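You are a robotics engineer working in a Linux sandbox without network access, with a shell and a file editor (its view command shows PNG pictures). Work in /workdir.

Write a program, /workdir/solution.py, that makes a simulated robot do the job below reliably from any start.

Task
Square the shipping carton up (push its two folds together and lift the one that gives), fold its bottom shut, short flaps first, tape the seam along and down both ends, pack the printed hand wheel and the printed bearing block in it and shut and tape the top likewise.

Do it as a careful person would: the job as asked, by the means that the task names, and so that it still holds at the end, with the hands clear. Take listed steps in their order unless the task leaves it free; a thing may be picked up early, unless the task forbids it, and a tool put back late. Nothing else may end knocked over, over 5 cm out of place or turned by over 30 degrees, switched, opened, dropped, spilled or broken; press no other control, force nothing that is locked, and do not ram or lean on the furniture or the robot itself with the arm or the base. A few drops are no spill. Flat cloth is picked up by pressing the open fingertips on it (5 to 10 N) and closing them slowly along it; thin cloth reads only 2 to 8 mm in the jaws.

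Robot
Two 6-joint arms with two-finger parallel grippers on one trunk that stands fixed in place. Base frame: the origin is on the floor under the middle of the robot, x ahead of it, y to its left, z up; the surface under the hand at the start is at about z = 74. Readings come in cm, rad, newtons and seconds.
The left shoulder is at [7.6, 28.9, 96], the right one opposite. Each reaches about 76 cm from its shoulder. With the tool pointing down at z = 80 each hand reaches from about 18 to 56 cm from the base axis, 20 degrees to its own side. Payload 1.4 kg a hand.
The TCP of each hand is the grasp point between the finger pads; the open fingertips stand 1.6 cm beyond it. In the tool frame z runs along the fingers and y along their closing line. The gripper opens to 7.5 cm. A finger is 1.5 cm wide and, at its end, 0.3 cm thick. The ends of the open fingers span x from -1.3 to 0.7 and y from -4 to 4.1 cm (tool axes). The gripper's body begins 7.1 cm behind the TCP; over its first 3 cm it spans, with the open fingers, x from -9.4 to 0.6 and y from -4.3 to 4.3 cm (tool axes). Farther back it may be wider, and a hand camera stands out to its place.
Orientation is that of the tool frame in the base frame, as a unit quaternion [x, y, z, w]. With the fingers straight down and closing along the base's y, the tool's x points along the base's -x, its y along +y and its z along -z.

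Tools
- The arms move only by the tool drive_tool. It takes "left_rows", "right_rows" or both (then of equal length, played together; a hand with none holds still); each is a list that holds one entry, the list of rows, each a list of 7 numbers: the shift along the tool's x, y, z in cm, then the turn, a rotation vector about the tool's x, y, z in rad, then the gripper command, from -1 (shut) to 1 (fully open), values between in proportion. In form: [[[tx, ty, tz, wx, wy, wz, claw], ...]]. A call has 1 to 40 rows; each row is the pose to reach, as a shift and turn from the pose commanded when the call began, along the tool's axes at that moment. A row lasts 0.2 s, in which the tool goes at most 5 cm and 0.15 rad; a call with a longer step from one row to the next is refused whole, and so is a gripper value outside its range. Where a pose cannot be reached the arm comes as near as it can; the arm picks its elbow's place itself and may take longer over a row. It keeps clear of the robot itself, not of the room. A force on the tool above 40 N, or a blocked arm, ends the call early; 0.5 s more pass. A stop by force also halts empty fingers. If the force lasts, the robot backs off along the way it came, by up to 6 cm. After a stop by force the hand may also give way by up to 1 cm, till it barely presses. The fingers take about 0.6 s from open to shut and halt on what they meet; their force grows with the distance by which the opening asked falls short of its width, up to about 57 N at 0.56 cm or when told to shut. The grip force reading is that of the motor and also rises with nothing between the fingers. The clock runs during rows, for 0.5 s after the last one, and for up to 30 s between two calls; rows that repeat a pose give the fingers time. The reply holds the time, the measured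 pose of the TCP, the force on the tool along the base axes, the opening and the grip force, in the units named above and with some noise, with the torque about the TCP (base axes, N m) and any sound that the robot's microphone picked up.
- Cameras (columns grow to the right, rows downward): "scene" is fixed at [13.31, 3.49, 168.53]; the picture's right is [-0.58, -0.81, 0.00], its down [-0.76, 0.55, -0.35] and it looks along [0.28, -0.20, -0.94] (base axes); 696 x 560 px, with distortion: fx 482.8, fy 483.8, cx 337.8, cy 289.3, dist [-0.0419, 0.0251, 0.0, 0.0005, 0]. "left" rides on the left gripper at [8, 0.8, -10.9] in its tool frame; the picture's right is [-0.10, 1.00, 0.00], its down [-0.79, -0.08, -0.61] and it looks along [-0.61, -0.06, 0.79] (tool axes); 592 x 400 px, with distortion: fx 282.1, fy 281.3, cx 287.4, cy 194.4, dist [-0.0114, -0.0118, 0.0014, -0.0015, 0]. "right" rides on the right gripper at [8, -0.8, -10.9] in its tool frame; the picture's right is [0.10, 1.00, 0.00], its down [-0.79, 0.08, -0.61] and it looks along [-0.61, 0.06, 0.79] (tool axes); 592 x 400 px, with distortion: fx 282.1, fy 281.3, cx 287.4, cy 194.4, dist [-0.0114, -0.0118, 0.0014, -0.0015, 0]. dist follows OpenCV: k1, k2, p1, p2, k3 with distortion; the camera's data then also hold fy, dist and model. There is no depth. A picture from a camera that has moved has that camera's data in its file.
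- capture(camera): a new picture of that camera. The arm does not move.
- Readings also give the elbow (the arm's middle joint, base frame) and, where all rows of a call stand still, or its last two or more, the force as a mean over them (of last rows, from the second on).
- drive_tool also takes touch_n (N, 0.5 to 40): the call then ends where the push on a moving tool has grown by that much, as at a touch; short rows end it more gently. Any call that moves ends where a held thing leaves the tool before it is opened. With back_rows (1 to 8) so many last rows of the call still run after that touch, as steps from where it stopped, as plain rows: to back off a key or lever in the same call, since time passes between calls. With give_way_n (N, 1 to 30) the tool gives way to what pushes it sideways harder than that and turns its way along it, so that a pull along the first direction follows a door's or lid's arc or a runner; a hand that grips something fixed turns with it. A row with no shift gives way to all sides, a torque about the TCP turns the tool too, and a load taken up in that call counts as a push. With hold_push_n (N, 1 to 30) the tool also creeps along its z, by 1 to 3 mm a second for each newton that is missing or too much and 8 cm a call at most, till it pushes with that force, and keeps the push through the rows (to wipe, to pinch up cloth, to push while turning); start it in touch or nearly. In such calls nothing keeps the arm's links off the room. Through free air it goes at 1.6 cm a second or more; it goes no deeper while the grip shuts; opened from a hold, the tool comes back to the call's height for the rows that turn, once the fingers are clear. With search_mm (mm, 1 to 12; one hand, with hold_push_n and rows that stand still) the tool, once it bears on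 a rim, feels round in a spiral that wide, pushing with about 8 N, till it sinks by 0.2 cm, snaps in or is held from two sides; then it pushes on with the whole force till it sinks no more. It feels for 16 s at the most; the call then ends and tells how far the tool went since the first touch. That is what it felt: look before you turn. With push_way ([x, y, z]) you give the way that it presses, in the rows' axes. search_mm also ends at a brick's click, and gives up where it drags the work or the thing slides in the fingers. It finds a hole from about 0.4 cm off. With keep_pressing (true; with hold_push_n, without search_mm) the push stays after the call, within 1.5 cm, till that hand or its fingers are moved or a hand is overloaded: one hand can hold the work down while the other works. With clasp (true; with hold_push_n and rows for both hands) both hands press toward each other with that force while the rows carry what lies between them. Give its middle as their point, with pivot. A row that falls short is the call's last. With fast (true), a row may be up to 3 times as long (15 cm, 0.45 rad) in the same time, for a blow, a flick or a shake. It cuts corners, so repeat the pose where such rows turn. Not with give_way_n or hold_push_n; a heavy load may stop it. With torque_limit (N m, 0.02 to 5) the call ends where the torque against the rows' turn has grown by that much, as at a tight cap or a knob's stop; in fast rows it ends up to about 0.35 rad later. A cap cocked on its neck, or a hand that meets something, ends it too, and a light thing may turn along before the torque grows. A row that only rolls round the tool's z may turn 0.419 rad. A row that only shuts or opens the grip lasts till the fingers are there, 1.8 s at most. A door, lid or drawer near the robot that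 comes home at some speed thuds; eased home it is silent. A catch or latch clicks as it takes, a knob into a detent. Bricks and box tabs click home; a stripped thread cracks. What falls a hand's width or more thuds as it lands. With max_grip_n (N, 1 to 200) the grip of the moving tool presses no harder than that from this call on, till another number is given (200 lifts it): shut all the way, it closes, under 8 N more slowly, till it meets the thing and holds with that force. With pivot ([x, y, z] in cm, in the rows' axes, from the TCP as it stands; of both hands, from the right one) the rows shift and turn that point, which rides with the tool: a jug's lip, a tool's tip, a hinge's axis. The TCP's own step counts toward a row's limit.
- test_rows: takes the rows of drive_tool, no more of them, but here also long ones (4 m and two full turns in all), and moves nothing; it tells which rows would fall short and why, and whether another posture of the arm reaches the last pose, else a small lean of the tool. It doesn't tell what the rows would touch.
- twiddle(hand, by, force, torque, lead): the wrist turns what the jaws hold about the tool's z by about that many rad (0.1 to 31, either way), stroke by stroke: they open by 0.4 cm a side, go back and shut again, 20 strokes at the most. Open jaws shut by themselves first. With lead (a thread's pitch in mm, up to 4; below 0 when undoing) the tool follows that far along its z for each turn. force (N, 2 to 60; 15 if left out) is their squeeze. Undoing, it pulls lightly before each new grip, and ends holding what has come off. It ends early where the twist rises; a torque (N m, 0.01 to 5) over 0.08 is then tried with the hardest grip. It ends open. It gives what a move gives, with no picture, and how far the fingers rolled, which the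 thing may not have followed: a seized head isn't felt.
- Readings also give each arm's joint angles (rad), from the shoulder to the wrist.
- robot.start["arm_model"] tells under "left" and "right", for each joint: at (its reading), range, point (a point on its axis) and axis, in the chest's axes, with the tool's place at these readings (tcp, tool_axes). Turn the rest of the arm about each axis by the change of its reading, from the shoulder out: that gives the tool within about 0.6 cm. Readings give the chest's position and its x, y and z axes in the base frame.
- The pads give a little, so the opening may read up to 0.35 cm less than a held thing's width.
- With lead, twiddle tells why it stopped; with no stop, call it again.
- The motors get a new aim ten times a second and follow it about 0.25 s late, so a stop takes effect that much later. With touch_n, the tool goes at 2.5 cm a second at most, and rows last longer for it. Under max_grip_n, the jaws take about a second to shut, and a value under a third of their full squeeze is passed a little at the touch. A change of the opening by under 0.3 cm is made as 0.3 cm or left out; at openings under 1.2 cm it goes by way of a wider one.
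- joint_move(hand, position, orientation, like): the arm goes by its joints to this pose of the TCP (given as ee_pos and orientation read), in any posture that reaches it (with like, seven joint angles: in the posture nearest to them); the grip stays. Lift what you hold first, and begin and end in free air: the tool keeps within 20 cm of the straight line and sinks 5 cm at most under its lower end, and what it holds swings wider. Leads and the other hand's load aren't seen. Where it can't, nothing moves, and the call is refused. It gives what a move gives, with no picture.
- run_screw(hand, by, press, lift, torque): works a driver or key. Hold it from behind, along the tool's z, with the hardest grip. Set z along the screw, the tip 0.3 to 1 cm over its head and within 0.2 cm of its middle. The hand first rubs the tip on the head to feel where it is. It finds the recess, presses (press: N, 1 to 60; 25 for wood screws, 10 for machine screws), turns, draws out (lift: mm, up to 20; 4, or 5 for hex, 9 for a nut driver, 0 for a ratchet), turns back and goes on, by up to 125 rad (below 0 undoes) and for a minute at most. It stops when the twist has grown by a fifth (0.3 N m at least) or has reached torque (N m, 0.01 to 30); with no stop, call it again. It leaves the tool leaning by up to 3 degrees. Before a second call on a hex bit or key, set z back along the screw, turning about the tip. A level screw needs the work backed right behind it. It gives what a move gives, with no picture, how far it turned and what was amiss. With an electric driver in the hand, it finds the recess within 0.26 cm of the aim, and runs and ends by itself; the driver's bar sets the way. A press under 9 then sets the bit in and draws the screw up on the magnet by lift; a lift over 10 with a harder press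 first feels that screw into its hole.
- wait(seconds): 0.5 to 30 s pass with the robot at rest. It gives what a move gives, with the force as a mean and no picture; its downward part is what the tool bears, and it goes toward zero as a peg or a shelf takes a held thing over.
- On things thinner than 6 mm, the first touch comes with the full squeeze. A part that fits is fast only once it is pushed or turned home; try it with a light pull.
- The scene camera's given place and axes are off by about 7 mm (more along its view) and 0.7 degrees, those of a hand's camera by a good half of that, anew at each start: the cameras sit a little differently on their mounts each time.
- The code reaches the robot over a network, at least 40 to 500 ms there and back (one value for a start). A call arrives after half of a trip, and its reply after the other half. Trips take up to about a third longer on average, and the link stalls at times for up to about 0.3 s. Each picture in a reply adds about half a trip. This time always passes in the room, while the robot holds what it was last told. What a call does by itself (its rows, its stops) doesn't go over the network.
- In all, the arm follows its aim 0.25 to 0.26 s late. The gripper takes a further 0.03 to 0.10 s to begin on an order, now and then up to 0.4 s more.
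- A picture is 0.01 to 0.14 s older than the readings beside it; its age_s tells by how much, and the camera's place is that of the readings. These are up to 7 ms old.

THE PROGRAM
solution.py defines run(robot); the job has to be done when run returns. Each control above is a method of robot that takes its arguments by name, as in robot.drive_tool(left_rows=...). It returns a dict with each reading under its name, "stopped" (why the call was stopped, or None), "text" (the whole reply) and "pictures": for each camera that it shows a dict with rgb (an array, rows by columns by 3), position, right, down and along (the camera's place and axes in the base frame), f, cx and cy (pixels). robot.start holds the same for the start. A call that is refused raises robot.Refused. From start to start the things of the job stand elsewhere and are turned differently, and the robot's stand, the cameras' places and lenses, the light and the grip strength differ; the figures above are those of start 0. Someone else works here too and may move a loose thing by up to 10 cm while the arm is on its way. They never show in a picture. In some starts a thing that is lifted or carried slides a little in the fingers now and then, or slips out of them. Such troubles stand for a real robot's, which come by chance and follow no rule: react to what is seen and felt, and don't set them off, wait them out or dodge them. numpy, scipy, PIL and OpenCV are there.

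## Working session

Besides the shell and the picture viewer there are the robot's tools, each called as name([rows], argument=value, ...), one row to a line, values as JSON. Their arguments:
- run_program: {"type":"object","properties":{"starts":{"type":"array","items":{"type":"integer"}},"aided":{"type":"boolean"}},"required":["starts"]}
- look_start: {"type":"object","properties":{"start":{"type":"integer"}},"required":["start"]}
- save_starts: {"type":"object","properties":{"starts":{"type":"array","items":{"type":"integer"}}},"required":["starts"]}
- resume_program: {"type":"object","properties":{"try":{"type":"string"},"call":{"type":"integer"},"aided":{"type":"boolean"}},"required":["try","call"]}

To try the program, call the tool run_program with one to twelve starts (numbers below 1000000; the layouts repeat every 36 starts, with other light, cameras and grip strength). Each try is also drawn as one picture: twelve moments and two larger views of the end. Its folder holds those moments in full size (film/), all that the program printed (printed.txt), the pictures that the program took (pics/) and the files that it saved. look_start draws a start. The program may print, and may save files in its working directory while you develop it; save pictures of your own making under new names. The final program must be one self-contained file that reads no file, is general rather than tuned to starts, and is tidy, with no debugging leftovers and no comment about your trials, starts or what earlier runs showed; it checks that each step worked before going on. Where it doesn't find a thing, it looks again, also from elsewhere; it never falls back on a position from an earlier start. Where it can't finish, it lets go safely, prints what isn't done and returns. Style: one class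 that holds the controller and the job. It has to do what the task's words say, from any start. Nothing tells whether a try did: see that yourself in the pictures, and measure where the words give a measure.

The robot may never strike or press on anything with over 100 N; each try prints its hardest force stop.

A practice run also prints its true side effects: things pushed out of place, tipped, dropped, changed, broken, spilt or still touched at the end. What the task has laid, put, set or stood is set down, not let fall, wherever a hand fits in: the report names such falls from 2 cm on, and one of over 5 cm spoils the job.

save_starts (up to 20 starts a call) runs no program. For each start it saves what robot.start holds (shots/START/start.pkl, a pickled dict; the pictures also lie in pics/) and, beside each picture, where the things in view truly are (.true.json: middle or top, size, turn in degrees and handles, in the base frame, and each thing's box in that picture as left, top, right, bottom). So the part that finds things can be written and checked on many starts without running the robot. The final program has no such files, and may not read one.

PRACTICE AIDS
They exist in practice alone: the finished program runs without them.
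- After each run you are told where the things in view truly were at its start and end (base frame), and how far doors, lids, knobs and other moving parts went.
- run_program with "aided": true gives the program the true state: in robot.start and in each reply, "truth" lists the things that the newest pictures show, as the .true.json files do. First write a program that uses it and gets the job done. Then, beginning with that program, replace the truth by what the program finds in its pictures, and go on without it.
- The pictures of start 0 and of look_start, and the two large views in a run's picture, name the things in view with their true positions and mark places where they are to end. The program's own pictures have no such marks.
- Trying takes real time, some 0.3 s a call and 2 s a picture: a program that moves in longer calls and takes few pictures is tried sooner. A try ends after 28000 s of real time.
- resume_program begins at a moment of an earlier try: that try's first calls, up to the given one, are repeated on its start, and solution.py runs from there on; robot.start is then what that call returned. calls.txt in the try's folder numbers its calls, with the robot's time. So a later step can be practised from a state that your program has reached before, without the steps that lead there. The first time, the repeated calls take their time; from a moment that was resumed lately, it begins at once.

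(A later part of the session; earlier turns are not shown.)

```bash
cd /workdir && cat src/2_ctrl.py src/3_see.py
```

```text
class Job:
    def __init__(self, robot):
        self.robot, self.now = robot, robot.start
        self.aim = {hand: self.reading(hand) for hand in HANDS}
        self.width = {hand: 7.5 for hand in HANDS}
        self.load = {hand: None for hand in HANDS}
        self.random = np.random.default_rng(0)
        self.heard = ""
        self.edge, self.side = 20.0, 30.0  # the table's near and left edges
        self.foot, self.end = 55.0, 30.0  # the leaflet's foot and its left end
        self.carton, self.things, self.gun_home, self.stands = None, {}, None, {}
        self.trim, self.offset = np.zeros(3), np.zeros(3)  # of the roller: command against reading, reading against truth

    # ---------------------------------------------------------------- controller

    def reading(self, hand):
        return V(*self.now[hand + "_ee_pos"]), Rot.from_quat(self.now[hand + "_orientation"]).as_matrix()

    def joints(self, hand):
        """Joint angles, with the give that the motors don't read."""
        read, told = inverse(hand, self.reading(hand))[0], inverse(hand, self.aim[hand])[0]
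        return read + FLEX * np.clip(read - told, -0.3, 0.3)

    def pose(self, hand):
        return forward(hand, self.joints(hand))

    def tip(self, hand):
        p, R = self.pose(hand)
        return p + R @ TIP

    def play(self, rows, **options):
        """Drives the hands through rows of (pose, opening)."""
        if any(inverse(hand, pose)[1] < -0.02 for hand in rows for pose, _ in rows[hand]):
            raise Trouble("a pose is out of reach")
        self.heard = ""
        for first in range(0, max(map(len, rows.values())), 40):
            batch = {hand: rows[hand][first:first + 40] for hand in rows}
            call = {}
            for hand in batch:
                p0, R0 = self.aim[hand]
                call[hand + "_rows"] = [[
                    [*map(float, R0.T @ (p - p0)), *map(float, Rot.from_matrix(R0.T @ R).as_rotvec()),
                     float(np.clip(width / 3.75 - 1, -1, 1))] for (p, R), width in batch[hand]]]
            self.now = self.robot.drive_tool(**call, **options)
            self.heard += "".join(line for line in self.now["text"].split("\n") if "heard" in line)
            missed = [float(cm) + 10 * float(rad) for cm, rad in re.findall(r"short by (\S+) cm and (\S+) rad", self.now["text"])]
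            cut_short = self.now["stopped"] or max(missed, default=0) > 2.5 and "a pose was out of reach"
            for hand in batch:
                self.aim[hand] = self.reading(hand) if cut_short else batch[hand][-1][0]
                self.width[hand] = batch[hand][-1][1]
            loosed = re.search(r"row (\d+) \((\w+) hand\): the held thing left", cut_short or "")
            if loosed and self.load[loosed[2]] is None and self.width[loosed[2]] > 1:
                done = first + int(loosed[1]) - 1
                self.follow({hand: [(*row[done][0], row[done][1])] for hand, row in rows.items()}, hold=0)
                return self.play({hand: row[done:] for hand, row in rows.items()}, **options)
            if cut_short:
                raise Trouble(cut_short)

    def follow(self, ways, speed=2.0, turn=0.11, hold=1, **options):
        """Moves the hands in step along straight lines. A way is a list of poses, each with an opening or without."""
        last = {hand: (*self.aim[hand], self.width[hand]) for hand in ways}
        rows = {hand: [] for hand in ways}
        for stops in zip(*ways.values()):
            goal = {hand: (*stop, last[hand][2])[:3] for hand, stop in zip(ways, stops)}
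            count = max(1, *[int(np.ceil(max(apart(last[hand], goal[hand]) / V(speed, turn)))) for hand in ways])
            for hand, share in product(ways, np.arange(1, count + 1) / count):
                width = last[hand][2] + share * (goal[hand][2] - last[hand][2])
                rows[hand].append((between(last[hand], goal[hand], share), width))
            last = goal
        self.play({hand: row + row[-1:] * hold for hand, row in rows.items()}, **options)

    def touch(self, hand, goal, lead=1.0):
        """Moves a hand toward a goal in short steps. Tells whether it met something after the lead, in which the
        joints' friction builds up."""
        start = self.aim[hand]
        way, length = unit(goal[0] - start[0]), np.linalg.norm(goal[0] - start[0])
        free = None
        for gone in np.arange(lead, length + 0.2, 0.35):
            self.follow({hand: [between(start, goal, gone / length)]}, speed=0.5, hold=2)
            push = -V(*self.now[hand + "_wrist_force"]) @ way
            free = min(push, 4) if free is None else free
            if push > max(free, 0) + 3.2:
                return True
        return False

    def shifted(self, hand, shift):
        return self.aim[hand][0] + shift, self.aim[hand][1]

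    def grip(self, width, *hands, force=200):
        self.play({hand: [(self.aim[hand], width)] * 5 for hand in hands}, max_grip_n=force)
        return min(self.now[hand + "_width"] for hand in hands)

    def wait(self, seconds):
        self.now = self.robot.wait(seconds=seconds)

    # ---------------------------------------------------------------- free moves

    def clearance(self, hand, q, width=None, without=(), other=None):
        """Room between an arm at these joint angles and everything else; other is the other arm's joint angles."""
        middles, radii = arm_balls(hand, q, self.width[hand] if width is None else width, self.load[hand])
        slope = unit(V(1, 0, -0.5))
        room = [np.where(middles[..., 0] > self.edge - radii, middles[..., 2] - TABLE, 99),
                np.max([(V(self.foot, 0, TABLE) - middles) @ slope, middles[..., 2] - 101, middles[..., 1] - self.end], 0),
                np.where(np.arange(len(radii)) < 4, 99, box_distance(middles, TRUNK)),
                np.linalg.norm(middles[..., :2] - POST, axis=-1) - POST_RADIUS]
        if self.carton and "carton" not in without:
            room.append(box_distance(middles, carton_box(self.carton)))
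        balls = [thing_balls(name, thing) for name, thing in self.things.items() if name not in without]
        for ball in balls:
            room.append((np.linalg.norm(middles[..., None, :] - ball[:, :3], axis=-1) - ball[:, 3]).min(-1))
        if "arm" not in without:
            second = OTHER[hand]
            there, sizes = arm_balls(second, self.joints(second) if other is None else other, self.width[second],
                                     self.load[second])
            room.append((np.linalg.norm(middles[..., None, :] - there[..., None, :, :], axis=-1) - sizes).min(-1) - 1)
        body = np.linalg.norm(middles[..., None, 12:, :] - middles[..., :6, None, :], axis=-1) - radii[:6, None]
        stretch = (middles[..., 10, 0] - 6) * np.cos(q[..., 0]) - (SIDE[hand] * middles[..., 10, 1] - 30) * np.sin(q[..., 0])
        return np.min([(np.min(room, 0) - radii).min(-1), (body - radii[12:]).min((-1, -2)) + 1.5, stretch - 8], 0)

    def route(self, hand, start, goal, other):
        """Joint angles from start to goal, closely spaced: a straight line, bowed so that it keeps clear of everything."""
        ends = self.clearance(hand, np.array([start, goal]), other=other) - 0.2

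        def path(bows, step):
            share = np.linspace(0, 1, int(np.abs(goal - start).max() / step) + 8)[:, None]
            return start + share * (goal - start) + np.sin(np.pi * share * V(1, 2)) @ np.reshape(bows, (-1, 2, 6))

        def lack(q, margin, growth):
            need = np.min([room + growth * np.abs(q - end).max(-1) for room, end in zip(ends, (start, goal))], 0)
            beyond = np.maximum(LOW + 0.01 - q, q - HIGH + 0.01).max(-1)
            return np.maximum(np.minimum(need, margin) - self.clearance(hand, q, other=other), 0) + 30 * np.maximum(beyond, 0)

        def cost(bows):
            q = path(bows, 0.12)
            middles = arm_balls(hand, q, self.width[hand], self.load[hand])[0][..., 12:, :]
            length = np.linalg.norm(np.diff(middles, axis=1), axis=-1).sum(1).mean(-1)
            return length + 0.5 * middles[..., -1, 2].max(1) + 8 * (lack(q, 3, 15) ** 2).sum(1)

        def slope(bows):
            costs = cost(bows + np.vstack([np.zeros(12), 0.005 * np.eye(12)]))
            return costs[0], (costs[1:] - costs[0]) / 0.005
        if lack(path(np.zeros(12), 0.04), 3, 15).max() < 0.3:
            return path(np.zeros(12), 0.04)[0]
        for spread, margin in ((0, 2), (0.2, 2), (0.35, 1.2), (0.5, 1.2), (0.35, 0.3), (0.7, 0.3), (0.7, 0)):
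            tries = self.random.normal(0, spread, (60 if spread else 1, 12)) * np.repeat((1, 0.4), 6)
            bows = minimize(slope, tries[np.argmin(cost(tries))], jac=True, method="L-BFGS-B", options={"maxfun": 25}).x
            if lack(path(bows, 0.04), margin, 3 * margin).max() < 0.3:
                return np.clip(path(bows, 0.04)[0], LOW, HIGH)
        raise Trouble("there is no free way for the " + hand + " arm")

    def travel(self, goals, speed=4.0):
        """Takes the hands through free air to their goals: poses, each with an opening or without."""
        if any(inverse(hand, goal)[1] < 0 for hand, goal in goals.items()):
            raise Trouble("a pose is out of reach")
        at = {hand: np.clip(inverse(hand, self.aim[hand])[0], LOW + 0.01, HIGH - 0.01) for hand in HANDS}
        ends = {hand: inverse(hand, goal)[0] for hand, goal in goals.items()}
        order = sorted(goals, key=lambda hand: -min(3, self.clearance(hand, ends[hand], other=at[OTHER[hand]])))
        rows, steps = {}, {}
        for hand in order:
            q = self.route(hand, at[hand], ends[hand], at[OTHER[hand]])
            at[hand] = ends[hand]
            poses = list(zip(*forward(hand, q)))
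            effort = np.cumsum([0] + [max(apart(a, b) / V(speed, speed / 32)) + 1e-9 for a, b in zip(poses, poses[1:])])
            marks = np.linspace(0, effort[-1], int(effort[-1]) + 2)[1:]
            steps[hand] = np.column_stack([np.interp(marks, effort, joint) for joint in q.T])
        count = max(map(len, steps.values()))
        padded = {hand: np.vstack([q] + [q[-1:]] * (count - len(q))) for hand, q in steps.items()}
        together = len(goals) == 2 and self.clearance("left", padded["left"], other=padded["right"]).min() >= min(
            2, self.clearance("left", padded["left"][[0, -1]], other=padded["right"][[0, -1]]).min() - 0.3)
        for hand in order:
            rows[hand] = [(pose, self.width[hand]) for pose in zip(*forward(hand, (padded if together else steps)[hand]))]
            rows[hand] += [(rows[hand][-1][0], (*goals[hand], self.width[hand])[2])]
        for group in [order] if together else [[hand] for hand in order]:
            self.play({hand: rows[hand] for hand in group})

    def ease(self, hand, poses, width=None, without=("carton", "arm")):
        """How well an arm gets to these poses: at 1 it has room to spare, under 0 it can't."""
        solved = [inverse(hand, pose) for pose in poses]
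        reach = min(room for _, room in solved) / 0.15
        if reach < 0:
            return reach - 1
        return min(reach, (self.clearance(hand, np.array([q for q, _ in solved]), width, without).min() + 0.8) / 0.8, 1)

    def best_pair(self, options, width):
        """Of several ways for each hand, the two that the arms can best go at the same time."""
        rated = [[(self.ease(hand, way, width), way, arm_balls(hand, [inverse(hand, pose)[0] for pose in way], width)[0][:, :16])
                  for way in options[hand]] for hand in HANDS]

        def merit(pair):
            (ease, _, left), (other_ease, _, right) = pair
            room = (np.linalg.norm(left[:, :, None] - right[:, None], axis=-1) - RADII[:16, None] - RADII[:16]).min()
            return 2 * min(ease, other_ease, room / 2 - 0.5) + 0.1 * (ease + other_ease)
        return {hand: way for hand, (_, way, _) in zip(HANDS, max(product(*rated), key=merit))}

    # ---------------------------------------------------------------- seeing

    def sight(self, hand, q, targets):
        """Room between an arm and the scene camera's lines of sight to the targets."""
        middles, radii = arm_balls(hand, q, self.width[hand], self.load[hand])
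        eye = V(*self.robot.start["pictures"]["scene"]["position"]) if self.eye is None else self.eye
        rays = (targets - eye) / np.linalg.norm(targets - eye, axis=1)[:, None]
        offset = middles - eye
        off_line = np.sqrt(np.maximum((offset ** 2).sum(-1)[..., None] - np.maximum(offset @ rays.T, 0) ** 2, 0))
        return (off_line.min(-1) - radii).min(-1)

    def look(self, targets=None):
        """Takes the arms out of the view of the targets and gives the scene camera's picture."""
        if targets is None:
            targets = panels(self.carton).reshape(-1, 3)
        goals = {}
        for hand in HANDS:
            now = self.joints(hand)
            if self.sight(hand, now, targets) > 1.5:
                continue
            poses = [(V(6, 30 * SIDE[hand], height) + reach * heading(SIDE[hand] * swing),
                      Rz(SIDE[hand] * swing) @ leaning(X, tilt))
                     for swing, reach, height, tilt in product(range(-15, 106, 15), (24, 32, 42), (86, 98), (0, 30))]
            poses = [pose for pose in poses if inverse(hand, pose)[1] > 0.1]
            q = np.array([inverse(hand, pose)[0] for pose in poses])
            merit = (np.minimum(self.sight(hand, q, targets), 4) + 10 * np.minimum(self.clearance(hand, q, without=("arm",)) - 4, 0)
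                     - np.abs(q - now).max(1) - 0.3 * np.abs(q - now).sum(1))
            goals[hand] = poses[np.argmax(merit)]
        if goals:
            self.travel(goals)
        return self.capture("scene")

    def capture(self, camera):
        self.now = {**self.now, **self.robot.capture(camera=camera)}
        return self.now["pictures"][camera]


    def show_fingers(self, hand):
        """Holds the shut fingertips between the scene camera and the flat carton, across the line of sight."""
        options = []
        for aside, way, tilt in product((6, 0), range(-90, 91, 15), (30, 42, 55)):
            behind = self.carton.centre + SIDE[hand] * aside * self.carton.axes[:, 0] * np.sign(self.carton.axes[1, 0])
            ray = unit(behind - self.eye)
            R = leaning(heading(way), tilt)
            pose = (behind + ray * 6 / ray[2] - R @ TIP, R)
            q, reach = inverse(hand, pose)
            if reach > 0.15 and self.clearance(hand, q, 0, ("arm",)) > 2:
                ahead = pose[0] + R @ TIP + 3 * unit(R[:, 2] - ray * (ray @ R[:, 2]))
                options.append((min(self.sight(hand, q, ahead[None]), 2) - 3 * max(R[:, 2] @ ray, 0.4) + aside / 30, pose))
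        self.give_room(hand)
        self.travel({hand: (*max(options, key=lambda option: option[0])[1], 0)})
        self.grip(0, hand)
        return self.capture("scene")
```

```bash
cd /workdir && cat src/4_steps.py
```

```text
    # ---------------------------------------------------------------- the wheel and the block

    def grasps(self, name, thing, most_tilt=50):
        """Poses from which to take a part, the most upright first."""
        found = []
        yaws = [(thing.yaw + flip + skew, abs(skew)) for flip in (0, 180) for skew in (0, -20, 20)]
        for (yaw, skew), pitch, roll, along in product(
                yaws if name == "block" else [(yaw, 0) for yaw in range(-150, 151, 15)],
                (0, 15, -15, 30, -30, 40, 48), (0, 12, -12), (0, -2.2) if name == "block" else (0,)):
            tilt = np.hypot(pitch, roll)
            if tilt <= most_tilt:
                place = thing.centre * V(1, 1, 0) + (TABLE + 0.9 + abs(roll) / 20) * Z
                place = place + along * heading(thing.yaw) * np.sign(cos(yaw - thing.yaw))
                R = Rz(yaw) @ Ry(-pitch) @ Rx(roll) @ DOWN
                place = place + (R[:, 2] * V(1, 1, 0)) * 0.8
                cost = abs(pitch) + 2 * abs(roll) + skew - 8 * along + (name == "wheel") * abs(yaw) / 30
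                found.append((cost, (place - R @ TIP, R)))
        return [pose for _, pose in sorted(found, key=lambda grasp: grasp[0])]

    def best_grasp(self, name, then, most_tilt=50):
        """The hand and the pose for taking a part, such that then(hand, grip) finds a way on; or None."""
        thing, best = self.things[name], (0, None)
        for pose, hand in product(self.grasps(name, thing, most_tilt), HANDS):
            if inverse(hand, pose)[1] > 0.02:
                ease = self.ease(hand, [pose, self.above(pose)], 7.5, (name, "arm"))
                if ease > best[0]:
                    ease = min(ease, then(hand, self.in_hand(thing, pose))[0])
                best = max(best, (ease, (hand, pose)), key=lambda option: option[0])
                if ease >= 0.7:
                    break
        return best[1]

    @staticmethod
    def in_hand(thing, pose):
        """A thing's middle and axes in the tool's axes."""
        return pose[1].T @ (thing.centre - pose[0]), pose[1].T @ Rz(thing.yaw)

    def placing(self, hand, name, grip, spot):
        """Ease and pose for setting a part down at a spot."""
        middle, axes = grip
        radial = azimuth(spot - SHOULDER * V(1, -SIDE[hand], 1)) - azimuth(axes[1]) + 90
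        options = []
        for off in (0, -25, 25, -50, 50):
            R = Rz(radial + off) @ axes.T
            down = (spot + 0.2 * Z - R @ middle, R)
            options.append((self.ease(hand, [down, self.above(down)], 7, (name, "arm")) - abs(off) / 500, down))
        return max(options, key=lambda option: option[0])

    @staticmethod
    def above(pose, height=6):
        return pose[0] + height * unit(Z - pose[1][:, 2]), pose[1]

    def pick(self, name, then, most_tilt=50):
        """Takes a part. Gives the hand and how it holds the part."""
        for _ in range(4):
            grasp = self.best_grasp(name, then, most_tilt)
            if grasp is None:
                raise Trouble("the " + name + " is out of reach")
            hand, pose = grasp
            self.give_room(hand)
            self.travel({hand: (*self.above(pose), 7.5)})
            planned = self.things[name]
            thing = self.things[name] = self.see_close(hand, name)
            turned = wrap(thing.yaw - planned.yaw, 180) if name == "block" else 0
            pose = (thing.centre + Rz(turned) @ (pose[0] - planned.centre), Rz(turned) @ pose[1])
            if np.linalg.norm(thing.centre - planned.centre) > 2.5 or abs(turned) > 20 or inverse(hand, pose)[1] < 0:
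                continue
            self.follow({hand: [self.above(pose, 4), pose]}, speed=1.5)
            held = self.grip(0, hand, force=25) > 0.6
            if held:
                del self.things[name]
                self.load[hand] = np.array([[*self.in_hand(thing, pose)[0], 1.2]])
                self.follow({hand: [self.above(pose)]})
                return hand, self.in_hand(thing, pose)
            self.follow({hand: [(*pose, 7.5), self.above(pose)]})
        raise Trouble("the " + name + " could not be gripped")

    def give_room(self, hand):
        """Takes the other arm out of this one's way."""
        other = OTHER[hand]
        if SIDE[other] * self.aim[other][0][1] < 35:
            self.travel({other: (V(30, 48 * SIDE[other], 97), Rz(35 * SIDE[other]) @ DOWN)})

    def free_spot(self, name, outlines, hands):
        """The best place for a part outside these outlines and near to these hands, and how much better it is."""
        spots = np.array([self.things[name].centre] + [
            (x, y, TABLE + SIZE[name][2] / 2) for x in np.arange(self.edge + 3.5, 62, 1)
            for y in np.arange(self.side - 3.5, -35, -1) if x < self.foot - 4 or y > self.end + 6])
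        hulls = [cv2.convexHull(np.float32(outline[..., :2]).reshape(-1, 2)) for outline in outlines + [panels(self.carton)]]
        room = np.array([min(-cv2.pointPolygonTest(hull, tuple(spot[:2]), True) for hull in hulls) for spot in spots])
        room -= SIZE[name][0] / 2
        for ball in np.vstack([thing_balls(other, thing) for other, thing in self.things.items() if other != name]):
            room[1:] = np.minimum(room[1:], np.linalg.norm(spots[1:] - ball[:3], axis=1) - ball[3] - 3.5)
        far = sum(np.maximum(np.hypot(spots[:, 0] - 6, spots[:, 1] - 30 * SIDE[hand]) - 54, 0) for hand in hands)
        brink = np.maximum(5.5 - np.minimum(spots[:, 0] - self.edge, self.side - spots[:, 1]), 0)
        merit = np.minimum(room, 2.5) - 0.25 * (far + np.maximum(29 - spots[:, 0], 0)) - 0.3 * brink
        best = 1 + np.argmax((merit - 0.01 * np.linalg.norm(spots - spots[0], axis=1))[1:])
        return spots[best], merit[best] - merit[0]

    def store(self, name, spot):
        hand, grip = self.pick(name, lambda hand, grip: self.placing(hand, name, grip, spot))
        load, self.load[hand] = self.load[hand], None
        pose = self.placing(hand, name, grip, spot)[1]
        self.load[hand] = load
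        self.travel({hand: self.above(pose)}, speed=3)
        self.follow({hand: [pose]}, speed=1.2)
        self.let_go(hand, name)
        self.things[name] = Thing(spot, azimuth(pose[1] @ grip[1][:, 0]))
        self.follow({hand: [self.above(pose)]}, hold=0)

    def let_go(self, hand, name):
        if self.now[hand + "_width"] < 0.6:
            raise Trouble("the " + name + " slipped out")
        self.grip(min(self.now[hand + "_width"] + 1.6, 7.5), hand)
        self.load[hand] = None

    def clear_away(self, outlines):
        """Moves the parts that lie within these outlines or far off."""
        for name in sorted(set(PARTS) & set(self.things), key=lambda part: -self.things[part].centre[0]):
            spot, gain = self.free_spot(name, outlines, ("left",))
            if gain > 1.3:
                self.store(name, spot)

    def packing(self, hand, name, grip):
        """Ease and poses for setting a part on the carton's floor: the block along one long wall, the wheel along the other."""
        middle, axes = grip
        centre, along = self.carton.centre * V(1, 1, 0), heading(self.long_axis())
        aside = np.cross(Z, along) * (-1 if name == "block" else 1)
        options = []
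        for pitch in (0, 8, 15, 20):
            R = leaning(along, pitch)
            tilted = Rot.from_rotvec(np.cross(aside, Z) * np.radians(11)).as_matrix() @ R
            height = TABLE + 2 * BOARD + 0.3 + np.abs((tilted @ axes)[2]) @ SIZE[name] / 2 - (tilted @ middle)[2]
            place = centre + (0.19 * pitch - 0.2) * along
            poses = [(place + (TABLE + 22) * Z, leaning(along, pitch + 12)), (place + (TABLE + 13) * Z, R),
                     (place + aside * (3.2 if name == "block" else 2.2) + height * Z, tilted)]
            level = np.degrees(np.arccos(min((R @ axes)[2, 2], 1)))
            options.append((self.ease(hand, poses, 3.0, ("carton", "arm", name)) - pitch / 200 - level / 150, poses))
        return max(options, key=lambda option: option[0])

    def pack(self, name):
        def then(hand, grip):
            return self.packing(hand, name, grip)
        if not self.best_grasp(name, then, 33):
            self.store(name, self.free_spot(name, [], HANDS)[0])
        hand, grip = self.pick(name, then, 33)
        poses = then(hand, grip)[1]
        self.travel({hand: poses[0]}, speed=3)
        self.follow({hand: poses[1:]}, speed=1.2)
        self.let_go(hand, name)
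        self.follow({hand: poses[1::-1]}, hold=0)

    # ---------------------------------------------------------------- the flat carton

    def plan_stands(self):
        """Chooses where the carton stands to be taped, bottom up and top up: a place and a yaw for each."""
        found, things, self.things = self.carton, self.things, {}
        self.load["right"] = self.gun_load(GUN_HOLD, GUN_GRIP)
        least = min(max(self.gun_pose(self.gun_home, DOWN)[0][1] + 29, -15), self.side - 12)
        for top in (False, True):
            def stand(x, y, yaw):
                self.carton = resting((x, y), Rz(yaw) @ (np.eye(3) if top else BOTTOM_UP), 90, (90, 90, 90 * top, 0))
            options, best = [], (-99, None)
            for x, y, yaw in product(max(self.edge + 11.5, 39) + np.arange(0, 7, 1.5),
                                     np.arange(least, min(6, self.side - 11), 2), range(-40, -10, 3)):
                stand(x, y, yaw)
                q, reach = self.gun_joints(FAR_WAY + NEAR_WAY)
                room = self.clearance("right", q, 2.2, ("carton", "arm")).min()
                options.append((min(room, 12 * reach - 1, 2) - (0.01 if top else 0.1) * y + 0.02 * yaw - 0.05 * x, x, y, yaw))
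            for merit, x, y, yaw in sorted(options, reverse=True):
                if merit > best[0]:
                    stand(x, y, yaw)
                    ease = min(self.flap_press()[0], self.anchor_press()[0])
                    stand(x, y, yaw - 5)
                    ease = min(ease, self.fold_way("left", True)[0] + 0.5) if merit + 2 * ease - 2 > best[0] else ease
                    best = max(best, (merit + 2 * ease - 2, (V(x, y, 0), yaw)), key=lambda option: option[0])
            self.stands[top] = best[1]
        self.carton, self.things, self.load["right"] = found, things, None

    def work_room(self):
        """The outlines that the standing carton takes until the parts are packed."""
        (stand, yaw), place = self.stands[False], self.square_place()
        states = [(place, 90, 45), (place, 90, 90), (place, 61, 140), (self.pack_place(), 0, 90)]
        states += [(place + f * (stand - place), 90 + f * wrap(yaw - 90, 180), 90) for f in (0.25, 0.5, 0.75, 1)]
        return [panels(resting(at, Rz(turn) @ BOTTOM_UP, shear, (0, 0, 0, 0))) for at, turn, shear in states]

    def flat_way(self):
        """Places and yaws through which the flat carton slides to where it can be squared."""
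        gun = thing_balls("gun", self.things["gun"])
        start, yaw = self.carton.centre, azimuth(self.carton.axes[:, 2])

        def gun_room(place, turn):
            R = Rz(turn) @ self.fold_grip("right", 0)
            tip = place * V(1, 1, 0) - (LONG + SHORT + 1.5) * heading(turn + 90) + TABLE * Z
            middles, radii = arm_balls("right", inverse("right", (tip - R @ TIP, R))[0], 0)
            return (np.linalg.norm(middles[:, None] - gun[:, :3], axis=-1) - gun[:, 3] - radii[:, None]).min()
        end = V(min(max(45.5, self.edge + 12), self.foot - 14), min(self.side - 30, -17), start[2])
        while gun_room(end, 0) < 2 and end[1] < self.side - 22.5:
            end[1] += 0.5
        if (abs(yaw) < 7 and -1.5 < start[0] - end[0] < 3.5 and -2 < start[1] - end[1] < 4 and start[1] < self.side - 21.5
                and gun_room(start, yaw) > min(0.5, gun_room(end, 0) - 1)):
            return [(start, yaw)]
        best = (-99, None)
        for bulge in product((0, -3, -6, -9), (0, 3, 6)):
            way = [(start + f * (end - start) + sin(180 * f) * V(*bulge, 0), (1 - f) * yaw) for f in np.linspace(0, 1, 9)]
            room = 2.0
            for place, turn in way[1:-1]:
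                box = (place + 2.5 * Z, Rz(turn), V(12.4, 18.3, 3))
                room = min(room, (box_distance(gun[:, :3], box) - gun[:, 3]).min(), place[0] - self.edge - 9,
                           self.foot - place[0] - np.abs(box[1][0]) @ box[2])
            best = max(best, (room - 0.1 * np.linalg.norm(bulge), way), key=lambda option: option[0])
        return best[1]

    def make_room(self, way):
        outlines = [panels(resting(place, Rz(yaw) @ LYING, 2, (0, 0, 0, 0))) for place, yaw in way]
        place, yaw = way[-1]
        hand = place + np.array(list(product((-2, 3), (18, 23), [0]))) @ Rz(yaw).T
        self.clear_away(outlines + [hand] + self.work_room())

    def slide(self):
        for _ in range(5):
            way = self.flat_way()
            self.make_room(way)
            if len(way) == 1:
                return
            self.slide_along(way)

    def slide_along(self, way):
        """Presses on the flat carton with both hands and slides it through places and yaws."""
        yaw = way[0][1]
        spot = heading(90 - np.clip(yaw / 2, -45, 45)) * (12 if abs(yaw) > 45 else 15)

        def presses(hand, back, tilt):
            tips = np.array([(place + Rz(turn) @ (SIDE[hand] * spot - back * X)) * V(1, 1, 0) for place, turn in way])
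            drags = [unit(b - a + 1e-6) for a, b in zip(tips, tips[1:])]
            stops = [(tips[0], 4, 0 * Z), (tips[0], 0.5, 0 * Z), (tips[0], -0.3, -4 * Z),
                     *[(tip + 0.5 * drag, -0.3, 2 * drag - 4 * Z) for tip, drag in zip(tips[1:], drags)],
                     (tips[-1], 0.3, 0 * Z), (tips[-1], 4, 0 * Z)]
            return [(*touching(hand, tip + (TABLE + 0.9 + height) * Z,
                               leaning(unit(tip - V(6, 30 * SIDE[hand], 0)), tilt), force), 0) for tip, height, force in stops]
        ways = {hand: max([(self.ease(hand, presses(hand, back, tilt), 0) - back / 30 - tilt / 300, presses(hand, back, tilt))
                           for back, tilt in product((0, 4) if abs(yaw) < 45 else (0,), (15, 28, 40))],
                          key=lambda option: option[0])[1] for hand in HANDS}
        self.travel({hand: ways[hand][0] for hand in HANDS})
        if not self.moved():
            self.follow({hand: ways[hand][1:-2] for hand in HANDS}, speed=1.2, hold=2)
            self.follow({hand: ways[hand][-2:] for hand in HANDS}, speed=1.2, hold=0)
            self.carton = resting(way[-1][0], LYING, self.carton.shear, self.carton.flaps)
            self.see_carton()

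    def fold_grip(self, hand, yaw, tilt=35):
        """The tool's axes for pushing on a fold of the lying carton."""
        return Rz(yaw) @ Rx(-SIDE[hand] * tilt) @ Ry(-15 * (hand == "right")) @ DOWN

    def at_fold(self, hand, place, force=(0, 0, 0), tilt=35):
        """The command that puts the shut fingertips at a place beside the lying carton."""
        return (*touching(hand, place, self.fold_grip(hand, azimuth(self.carton.axes[:, 2]), tilt), force), 0)
< truncated lines 258-314 >
...    self.follow({"left": [self.shifted("left", 2 * left + 4 * Z)]}, hold=0)
        return 0.15 if stiff else -0.1 if met else -0.23

    def stand_up(self):
        """Takes the lying carton by the uppermost flap of its near end and stands it on its far end."""
        carton, options = self.carton, []
        taped = carton.axes[0, 2] < 0
        away = carton.axes[:, 2] * (-1 if taped else 1)
        if taped:
            end, deep, tall, back = self.pack_place(), 2 * LONG, 2 * WALL - 0.4, 0
        else:
            end, deep, tall, back = self.square_place(), 2 * SHORT * sin(carton.shear), FLAP + 2 * WALL, SHORT * cos(carton.shear)
        yaw = azimuth(away)
        for hand, aside, steep, flat in product(HANDS[::-1], (0,) if taped else (0, 2.5, -2.5), (80, 74), (10, 16, 22, 30)):
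            def hold(share, tipped, pitch, lift=0.0, width=0.0, out=0.0):
                R = Rz(yaw * (1 - share)) @ Ry(min(pitch, steep)) @ frame(X, SIDE[hand] * Y)
                swing = deep * sin(min(tipped, flat - 10)) * away
                hinge = ((1 - share) * (first + swing) + share * last) * V(1, 1, 0)
                height = TABLE + BOARD / 2 + deep * cos(tipped) + tall * sin(tipped) + lift
                return hinge + height * Z - (4.9 + out) * R[:, 2], R, width
            first = carton.centre + Rz(yaw) @ V(0.4 * taped - WALL, aside - back, 0)
            last = end + V(deep / 2, aside - back, 0)
            sink = 0.4 - 4.9 * sin(flat)
            way = [hold(0, 0, flat + 14, sink + 3, 7, 5.5), hold(0, 0, flat + 7, sink - 1.8, 7, 5.5), hold(0, 0, flat, sink, 7),
                   hold(0, 0, flat, sink, 2.5), hold(0, flat - 10, flat), hold(0.1, flat - 2, flat), hold(0.35, 36, 40, 0.5), hold(0.55, 52, 55, 1),
                   hold(0.75, 70, 72, 1.5), hold(1, 90, 80, 2.5), hold(1, 90, 80, -1.5)]
            leave = [hold(1, 90, 76, 0, 4.5, 3), hold(1, 90, 66, 0, 4.5, 5.5)]
            options.append((self.ease(hand, way + leave, 4.5) - flat / 100 - abs(aside) / 100, hand, way, leave))
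        _, hand, way, leave = max(options, key=lambda option: option[0])
        self.give_room(hand)
        self.travel({hand: way[0]})
        if self.moved():
            return self.stand_up()
        self.follow({hand: way[1:4]}, speed=1.5, hold=0)
        self.follow({hand: way[4:5]}, speed=1, hold=0, max_grip_n=30)
        self.pinch(hand)
        self.follow({hand: way[5:-1]}, speed=1.2, turn=0.08, hold=2)
        self.touch(hand, way[-1])
        self.grip(4.5, hand)
        self.follow({hand: leave}, speed=1.5, hold=0)
        self.carton = resting(end, Ry(90) @ Rz(-yaw) @ carton.axes, carton.shear, carton.flaps)
        self.see_carton()

    def pinch(self, *hands):
        if self.grip(0, *hands, force=30) < 0.12:
            self.grip(5, *hands)
            self.follow({hand: [self.above(self.aim[hand])] for hand in hands}, hold=0)
            raise Trouble("the fingers missed the flap")

    # ---------------------------------------------------------------- the standing carton

    def long_axis(self, near=0):
        return near + wrap(azimuth(self.carton.axes[:, 0]) - near, 180)

    def rim(self):
        """The middle of the carton's upper end, level with the hinges of the long flaps."""
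        return self.carton.centre + WALL * Z

    def top_is_up(self):
        return self.carton.axes[2, 2] > 0.5

    def set_flaps(self, long, angle):
        flaps = self.carton.flaps.copy()
        flaps[2 * self.top_is_up() + long] = angle
        self.carton = self.carton._replace(flaps=flaps)

    def bring(self, place, yaw):
        for _ in range(4):
            if abs(wrap(yaw - self.long_axis(), 180)) < 4.5 and np.linalg.norm((place - self.rim())[:2]) < 1.8:
                return
            self.turn(place, yaw)

    def turn(self, place, yaw):
        """Takes the standing carton by a long flap and sets it at this place, with its long axis along this yaw."""
        start, options = self.rim(), []
        shift = (place - start) * V(1, 1, 0)
        least = wrap(yaw - self.long_axis(), 180)
        for twist, hand, wall, lean, tilt in product([least] + [least - np.sign(least) * 180] * int(abs(least) > 50),
                                                     HANDS[::-1], (1, -1), (1, -1), (25, 12, 38)):
            along = heading(self.long_axis())
            R = leaning(lean * along, tilt)
            spot = wall * SHORT * np.cross(Z, along) - 2 * lean * along + 6.2 * Z
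            way = [(start + spot + 4.5 * Z - 2 * lean * along, R, 4.9), (start + spot, R, 4.9)]
            way += [(start + f * shift + Rz(f * twist) @ spot + min(1, 8 * f, 8 - 8 * f) * Z, Rz(f * twist) @ R, 0)
                    for f in np.linspace(0.1, 1, 10)]
            way.append((way[-1][0] + 4.2 * Z - Rz(twist) @ along * 2 * lean, way[-1][1], 4.9))
            options.append((self.ease(hand, way, 4.9) - abs(twist) / 1000 - abs(tilt - 25) / 200, hand, way, twist))
        _, hand, way, twist = max(options, key=lambda option: option[0])
        self.give_room(hand)
        self.travel({hand: way[0]})
        if self.moved():
            return self.turn(place, yaw)
        self.follow({hand: way[1:2]}, speed=1.5)
        self.pinch(hand)
        self.follow({hand: way[2:-1]}, speed=1.5, turn=0.1, hold=2)
        self.grip(4.9, hand)
        self.follow({hand: way[-1:]}, speed=1.5, hold=0)
        self.carton = self.carton._replace(centre=self.carton.centre + shift, axes=Rz(twist) @ self.carton.axes)
        self.see_carton()

    def square(self):
        for _ in range(4):
            self.twist()
            if abs(self.carton.shear - 90) < 6:
                return
        raise Trouble("the carton does not stay square")

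    def twist(self):
        """Both hands take the short flaps, bend the walls past square for a time, and tuck the flaps in at square,
        with the pads of the outer fingers, which don't slip."""
        start, yaw, shear = self.rim(), self.long_axis(90), self.carton.shear
        shift = (self.square_place() - start) * V(1, 1, 0)
        over = 140 if shear < 95 else 70
        stops = [(0, shear, 4.5, 6), (0, shear, 0, 6), *[(f, shear + f * (over - shear), 0.5, 0) for f in np.linspace(0, 1, 6)],
                 (1, (over + 92) / 2, 0.5, 0), (1, 92, 0, 0)]
        tucks = [(0, 5.7, 0, 0), (15, 5.7, 3, 12), (30, 5.7, 8, 16), (45, 5.6, 14, 18), (60, 5.5, 20, 19), (80, 5.3, 24, 21),
                 (100, 5.1, 25, 22), (70, 5.3, 20, 5), (40, 5.7, 12, 0), (10, 9.5, 5, 0)]

        def grips(hand, tilt):
            poses, inward = [], -SIDE[hand] * Y
            for share, angle, lift, width in stops:
                turn = yaw + share * (90 - yaw) - 0.6 * max(angle - 92, 0)
                wall = heading(turn + angle - 180)
                place = start + share * shift + SIDE[hand] * LONG * heading(turn) + (5.8 + lift) * Z - (1 + lift / 2.5) * wall
                poses.append((place, leaning(wall, tilt), width))
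            for angle, radius, bend, moment in tucks:
                place = start + shift - LONG * inward - 0.4 * Z + radius * (inward * sin(angle) + Z * cos(angle))
                R = Rx(-SIDE[hand] * bend) @ leaning(X, np.interp(angle, (20, 70), (tilt, 10)))
                force = (inward * cos(angle) - Z * sin(angle)) * moment / radius
                poses.append((*touching(hand, place, R, force, V(0, SIDE[hand] * 1.9, 1.6)), 3.8))
            return poses
        ways = self.best_pair({hand: [grips(hand, tilt) for tilt in (20, 10, 30, 40)] for hand in HANDS}, 4.5)
        self.travel({hand: ways[hand][0] for hand in HANDS})
        if self.moved():
            return self.twist()
        self.follow({hand: ways[hand][1:2] for hand in HANDS}, speed=1.5)
        self.pinch(*HANDS)
        self.follow({hand: ways[hand][2:8] for hand in HANDS}, speed=1.2, turn=0.1)
        for _ in range(2):
            self.wait(29 if shear < 70 else 8)
        self.follow({hand: ways[hand][8:10] for hand in HANDS}, speed=1.2, turn=0.1, hold=2)
        self.grip(3.8, *HANDS)
        self.follow({hand: ways[hand][10:] for hand in HANDS}, speed=1, hold=0)
        self.carton = resting(start + shift, Rz(90) @ BOTTOM_UP, 90, (50, 0, 0, 0))
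        self.see_carton()

    def inward(self, hand, long):
        """The way in which the flap on a hand's side folds."""
        return -SIDE[hand] * heading(self.long_axis(0) + 90 if long else self.long_axis(90))

    def fold_way(self, hand, long, fresh=True):
        """Ease, and stops in and out, for one hand to fold the flap on its side. Fresh creases are broken in turn,
        while the other hand backs the light carton: low on its own flap, where that won't give, or on the wall."""
        inward = self.inward(hand, long)
        hinge = self.rim() - inward * SHORT if long else self.rim() - inward * LONG - 0.4 * Z

        def on_flap(angle, radius, share, gap=0.3):
            normal = inward * cos(angle) - Z * sin(angle)
            tilt = 52 if long else np.interp(angle, (25, 75, 145), (50, 35, 23))
            return (hinge + radius * (inward * sin(angle) + Z * cos(angle)) - gap * normal, tilt,
                    normal * share * CREASE[long] / radius)

        def backing(depth, height, angle, radius, share, gap=0.3):
            return hinge + height * Z + (depth - gap) * inward, 50, inward * cos(angle) * share * CREASE[long] / radius
        clear = (0, 5.8, 0, 2.5)
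        half = [clear, (0, 5.8, 0, 0.8), (14, 5.8, 1.1), (28, 5.9, 1.5), (42, 5.8, 1.5)]
        whole = half + [(57, 5.6, 1.3), (73, 5.3, 1.2), (90, 5, 1.2), (65, 5.3, 0.2), (35, 5.8, 0, 2.5)]
        turns = [("right", half, (0.3, 2.5)), ("left", whole, (0.9, 1.5)), ("right", whole, (0, -1.3))] if fresh else []
        way_in = [on_flap(*stop) if hand == pusher else backing(*back, *stop)
                  for pusher, stops, back in turns for stop in stops + [clear]] + [on_flap(10, 5.8, 0, 2.5)]
        if long:
            stops = [(45, 5.4, 0), (65, 5, 0.4), (90, 4.7, 1.2)]
            back = [(75, 4.8, 0.6), (60, 5, 0.3), (40, 5.3, 0), (20, 5.5, 0, 3)]
        else:
            last = 128 if self.top_is_up() else 145
            stops = [(45, 5.6, 0), (75, 5, 0.6), (90, 4.5, 1.05), (105, 4.2, 1.15), (120, 4, 1.15), (last, 4, 1.25)]
            back = [(last - 10, 4, 0.4), (105, 4.3, 0.2), (90, 4.5, 0), (60, 5, 0), (30, 5.5, 0, 3)]
        options = []
        for skew in range(0, 41, 8):
            ways = [[(*touching(hand, place, Ry(-skew) @ leaning(inward, tilt), force), 1.5, place, force @ inward)
                     for place, tilt, force in way]
                    for way in (way_in + [on_flap(*stop) for stop in stops], [on_flap(*stop) for stop in back])]
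            options.append((self.ease(hand, ways[0] + ways[1], 1.5) - skew / 200, *ways))
        return max(options, key=lambda option: option[0])

    def fold(self, long):
        """Both hands fold a pair of flaps in from the sides, and hold them until the creases have set. Where they push
        against each other, the soft arms are driven on until the fingertips have got as far as they should."""
        ways = {hand: self.fold_way(hand, long, long or self.top_is_up()) for hand in HANDS}
        self.travel({hand: ways[hand][1][0] for hand in HANDS})
        if self.moved():
            return self.fold(long)
        inward, trim, way = np.array([self.inward(hand, long) for hand in HANDS]), np.zeros(2), []
        for stops in zip(*[ways[hand][1][1:] for hand in HANDS]):
            steered = stops[0][4] > 2.5
            for _ in range(3 if steered else 1):
                way.append([(stop[0] + more * along, stop[1]) for stop, more, along in zip(stops, trim, inward)])
                if not steered:
                    trim = 0.4 * trim
                    break
                self.follow(dict(zip(HANDS, zip(*way))), speed=1)
                way, lag = [], V(*[(stop[3] - self.tip(hand)) @ along for hand, stop, along in zip(HANDS, stops, inward)])
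                trim = np.clip(trim + 0.8 * lag, -1, 3)
                if lag.sum() < 1:
                    break
        self.follow(dict(zip(HANDS, zip(*way))), speed=1)
        self.wait(27 if long or self.top_is_up() else 4)
        self.follow({hand: ways[hand][2] for hand in HANDS}, speed=1.2, hold=0)
        self.set_flaps(long, 53 if long else 90)
        self.see_carton()

    def tip_over(self):
        """Clasps the long walls at their near upper corners, with the pads of the outer fingers. Lifted there, the
        carton swings its far lower edge back; then it is rolled over that edge onto its far wall."""
        carton, yaw, tall = self.carton, self.long_axis(), WALL + FLAP
        edge = np.clip(self.edge + 17, 44, self.foot - 12) - tall
        corner = carton.axes.T @ (Rz(yaw) @ V(2.1 - LONG, 0, WALL - 1.9))
        stops = [(0, 3, 0, 3), (0, 1, 0, 0), (0, 0, 5, 0), *[(f, 0, 5, 0.5 + 3 * f) for f in np.linspace(0.1, 0.6, 6)],
                 *[(f, 0, 5, 0) for f in np.linspace(0.6, 1, 5)], (1, 0, 5, -1.3), (1, 1, 0, -1), (1, 3, 0, 3)]

        def tipped(share):
            turn = yaw * max(1 - share / 0.6, 0)
            x = np.interp(share, (0, 0.6, 1), (carton.centre[0] + LONG, edge - 2, edge))
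            x += tall * sin(90 * share) - LONG * cos(90 * share)
            return resting((x, carton.centre[1]), Rz(turn) @ Ry(90 * share) @ Rz(-yaw) @ carton.axes, 90, carton.flaps), turn

        def clasps(hand, pitches):
            poses = []
            for share, gap, force, lift in stops:
                now, turn = tipped(share)
                outward = SIDE[hand] * heading(90 + turn)
                R = Rz(turn) @ Ry(-np.interp(share, (0, 0.6, 1), pitches)) @ Rx(-SIDE[hand] * 33) @ DOWN
                place = now.centre + now.axes @ corner + outward * (SHORT + BOARD / 2 + gap) + lift * Z
                poses.append((*touching(hand, place, R, -force * outward, V(0, SIDE[hand] * 3.75, 1.6)), 7.5))
            return poses
        ways = self.best_pair({hand: [clasps(hand, pitches) for pitches in product((30, 40, 15), (0, 12, 25), (10, 25, 35))]
                               for hand in HANDS}, 7.5)
        self.travel({hand: ways[hand][0] for hand in HANDS})
        if self.moved():
            return self.tip_over()
        self.follow({hand: ways[hand][1:3] for hand in HANDS}, speed=0.8)
        self.follow({hand: ways[hand][3:9] for hand in HANDS}, speed=1, hold=3)
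        self.follow({hand: ways[hand][9:-2] for hand in HANDS}, speed=1)
        self.follow({hand: ways[hand][-2:] for hand in HANDS}, speed=0.8, hold=0)
        self.carton = tipped(1)[0]
        self.see_carton()

    def square_place(self):
        x, y, _ = np.minimum(self.stands[False][0], 45)
        return V(x, min(y, max(self.side - 24, x - 55)), 0)

    def pack_place(self):
        return V(np.clip(self.edge + 10.5, 39.5, 45), min(self.stands[False][0][1], max(self.side - 22, -10), -5), 0)
```

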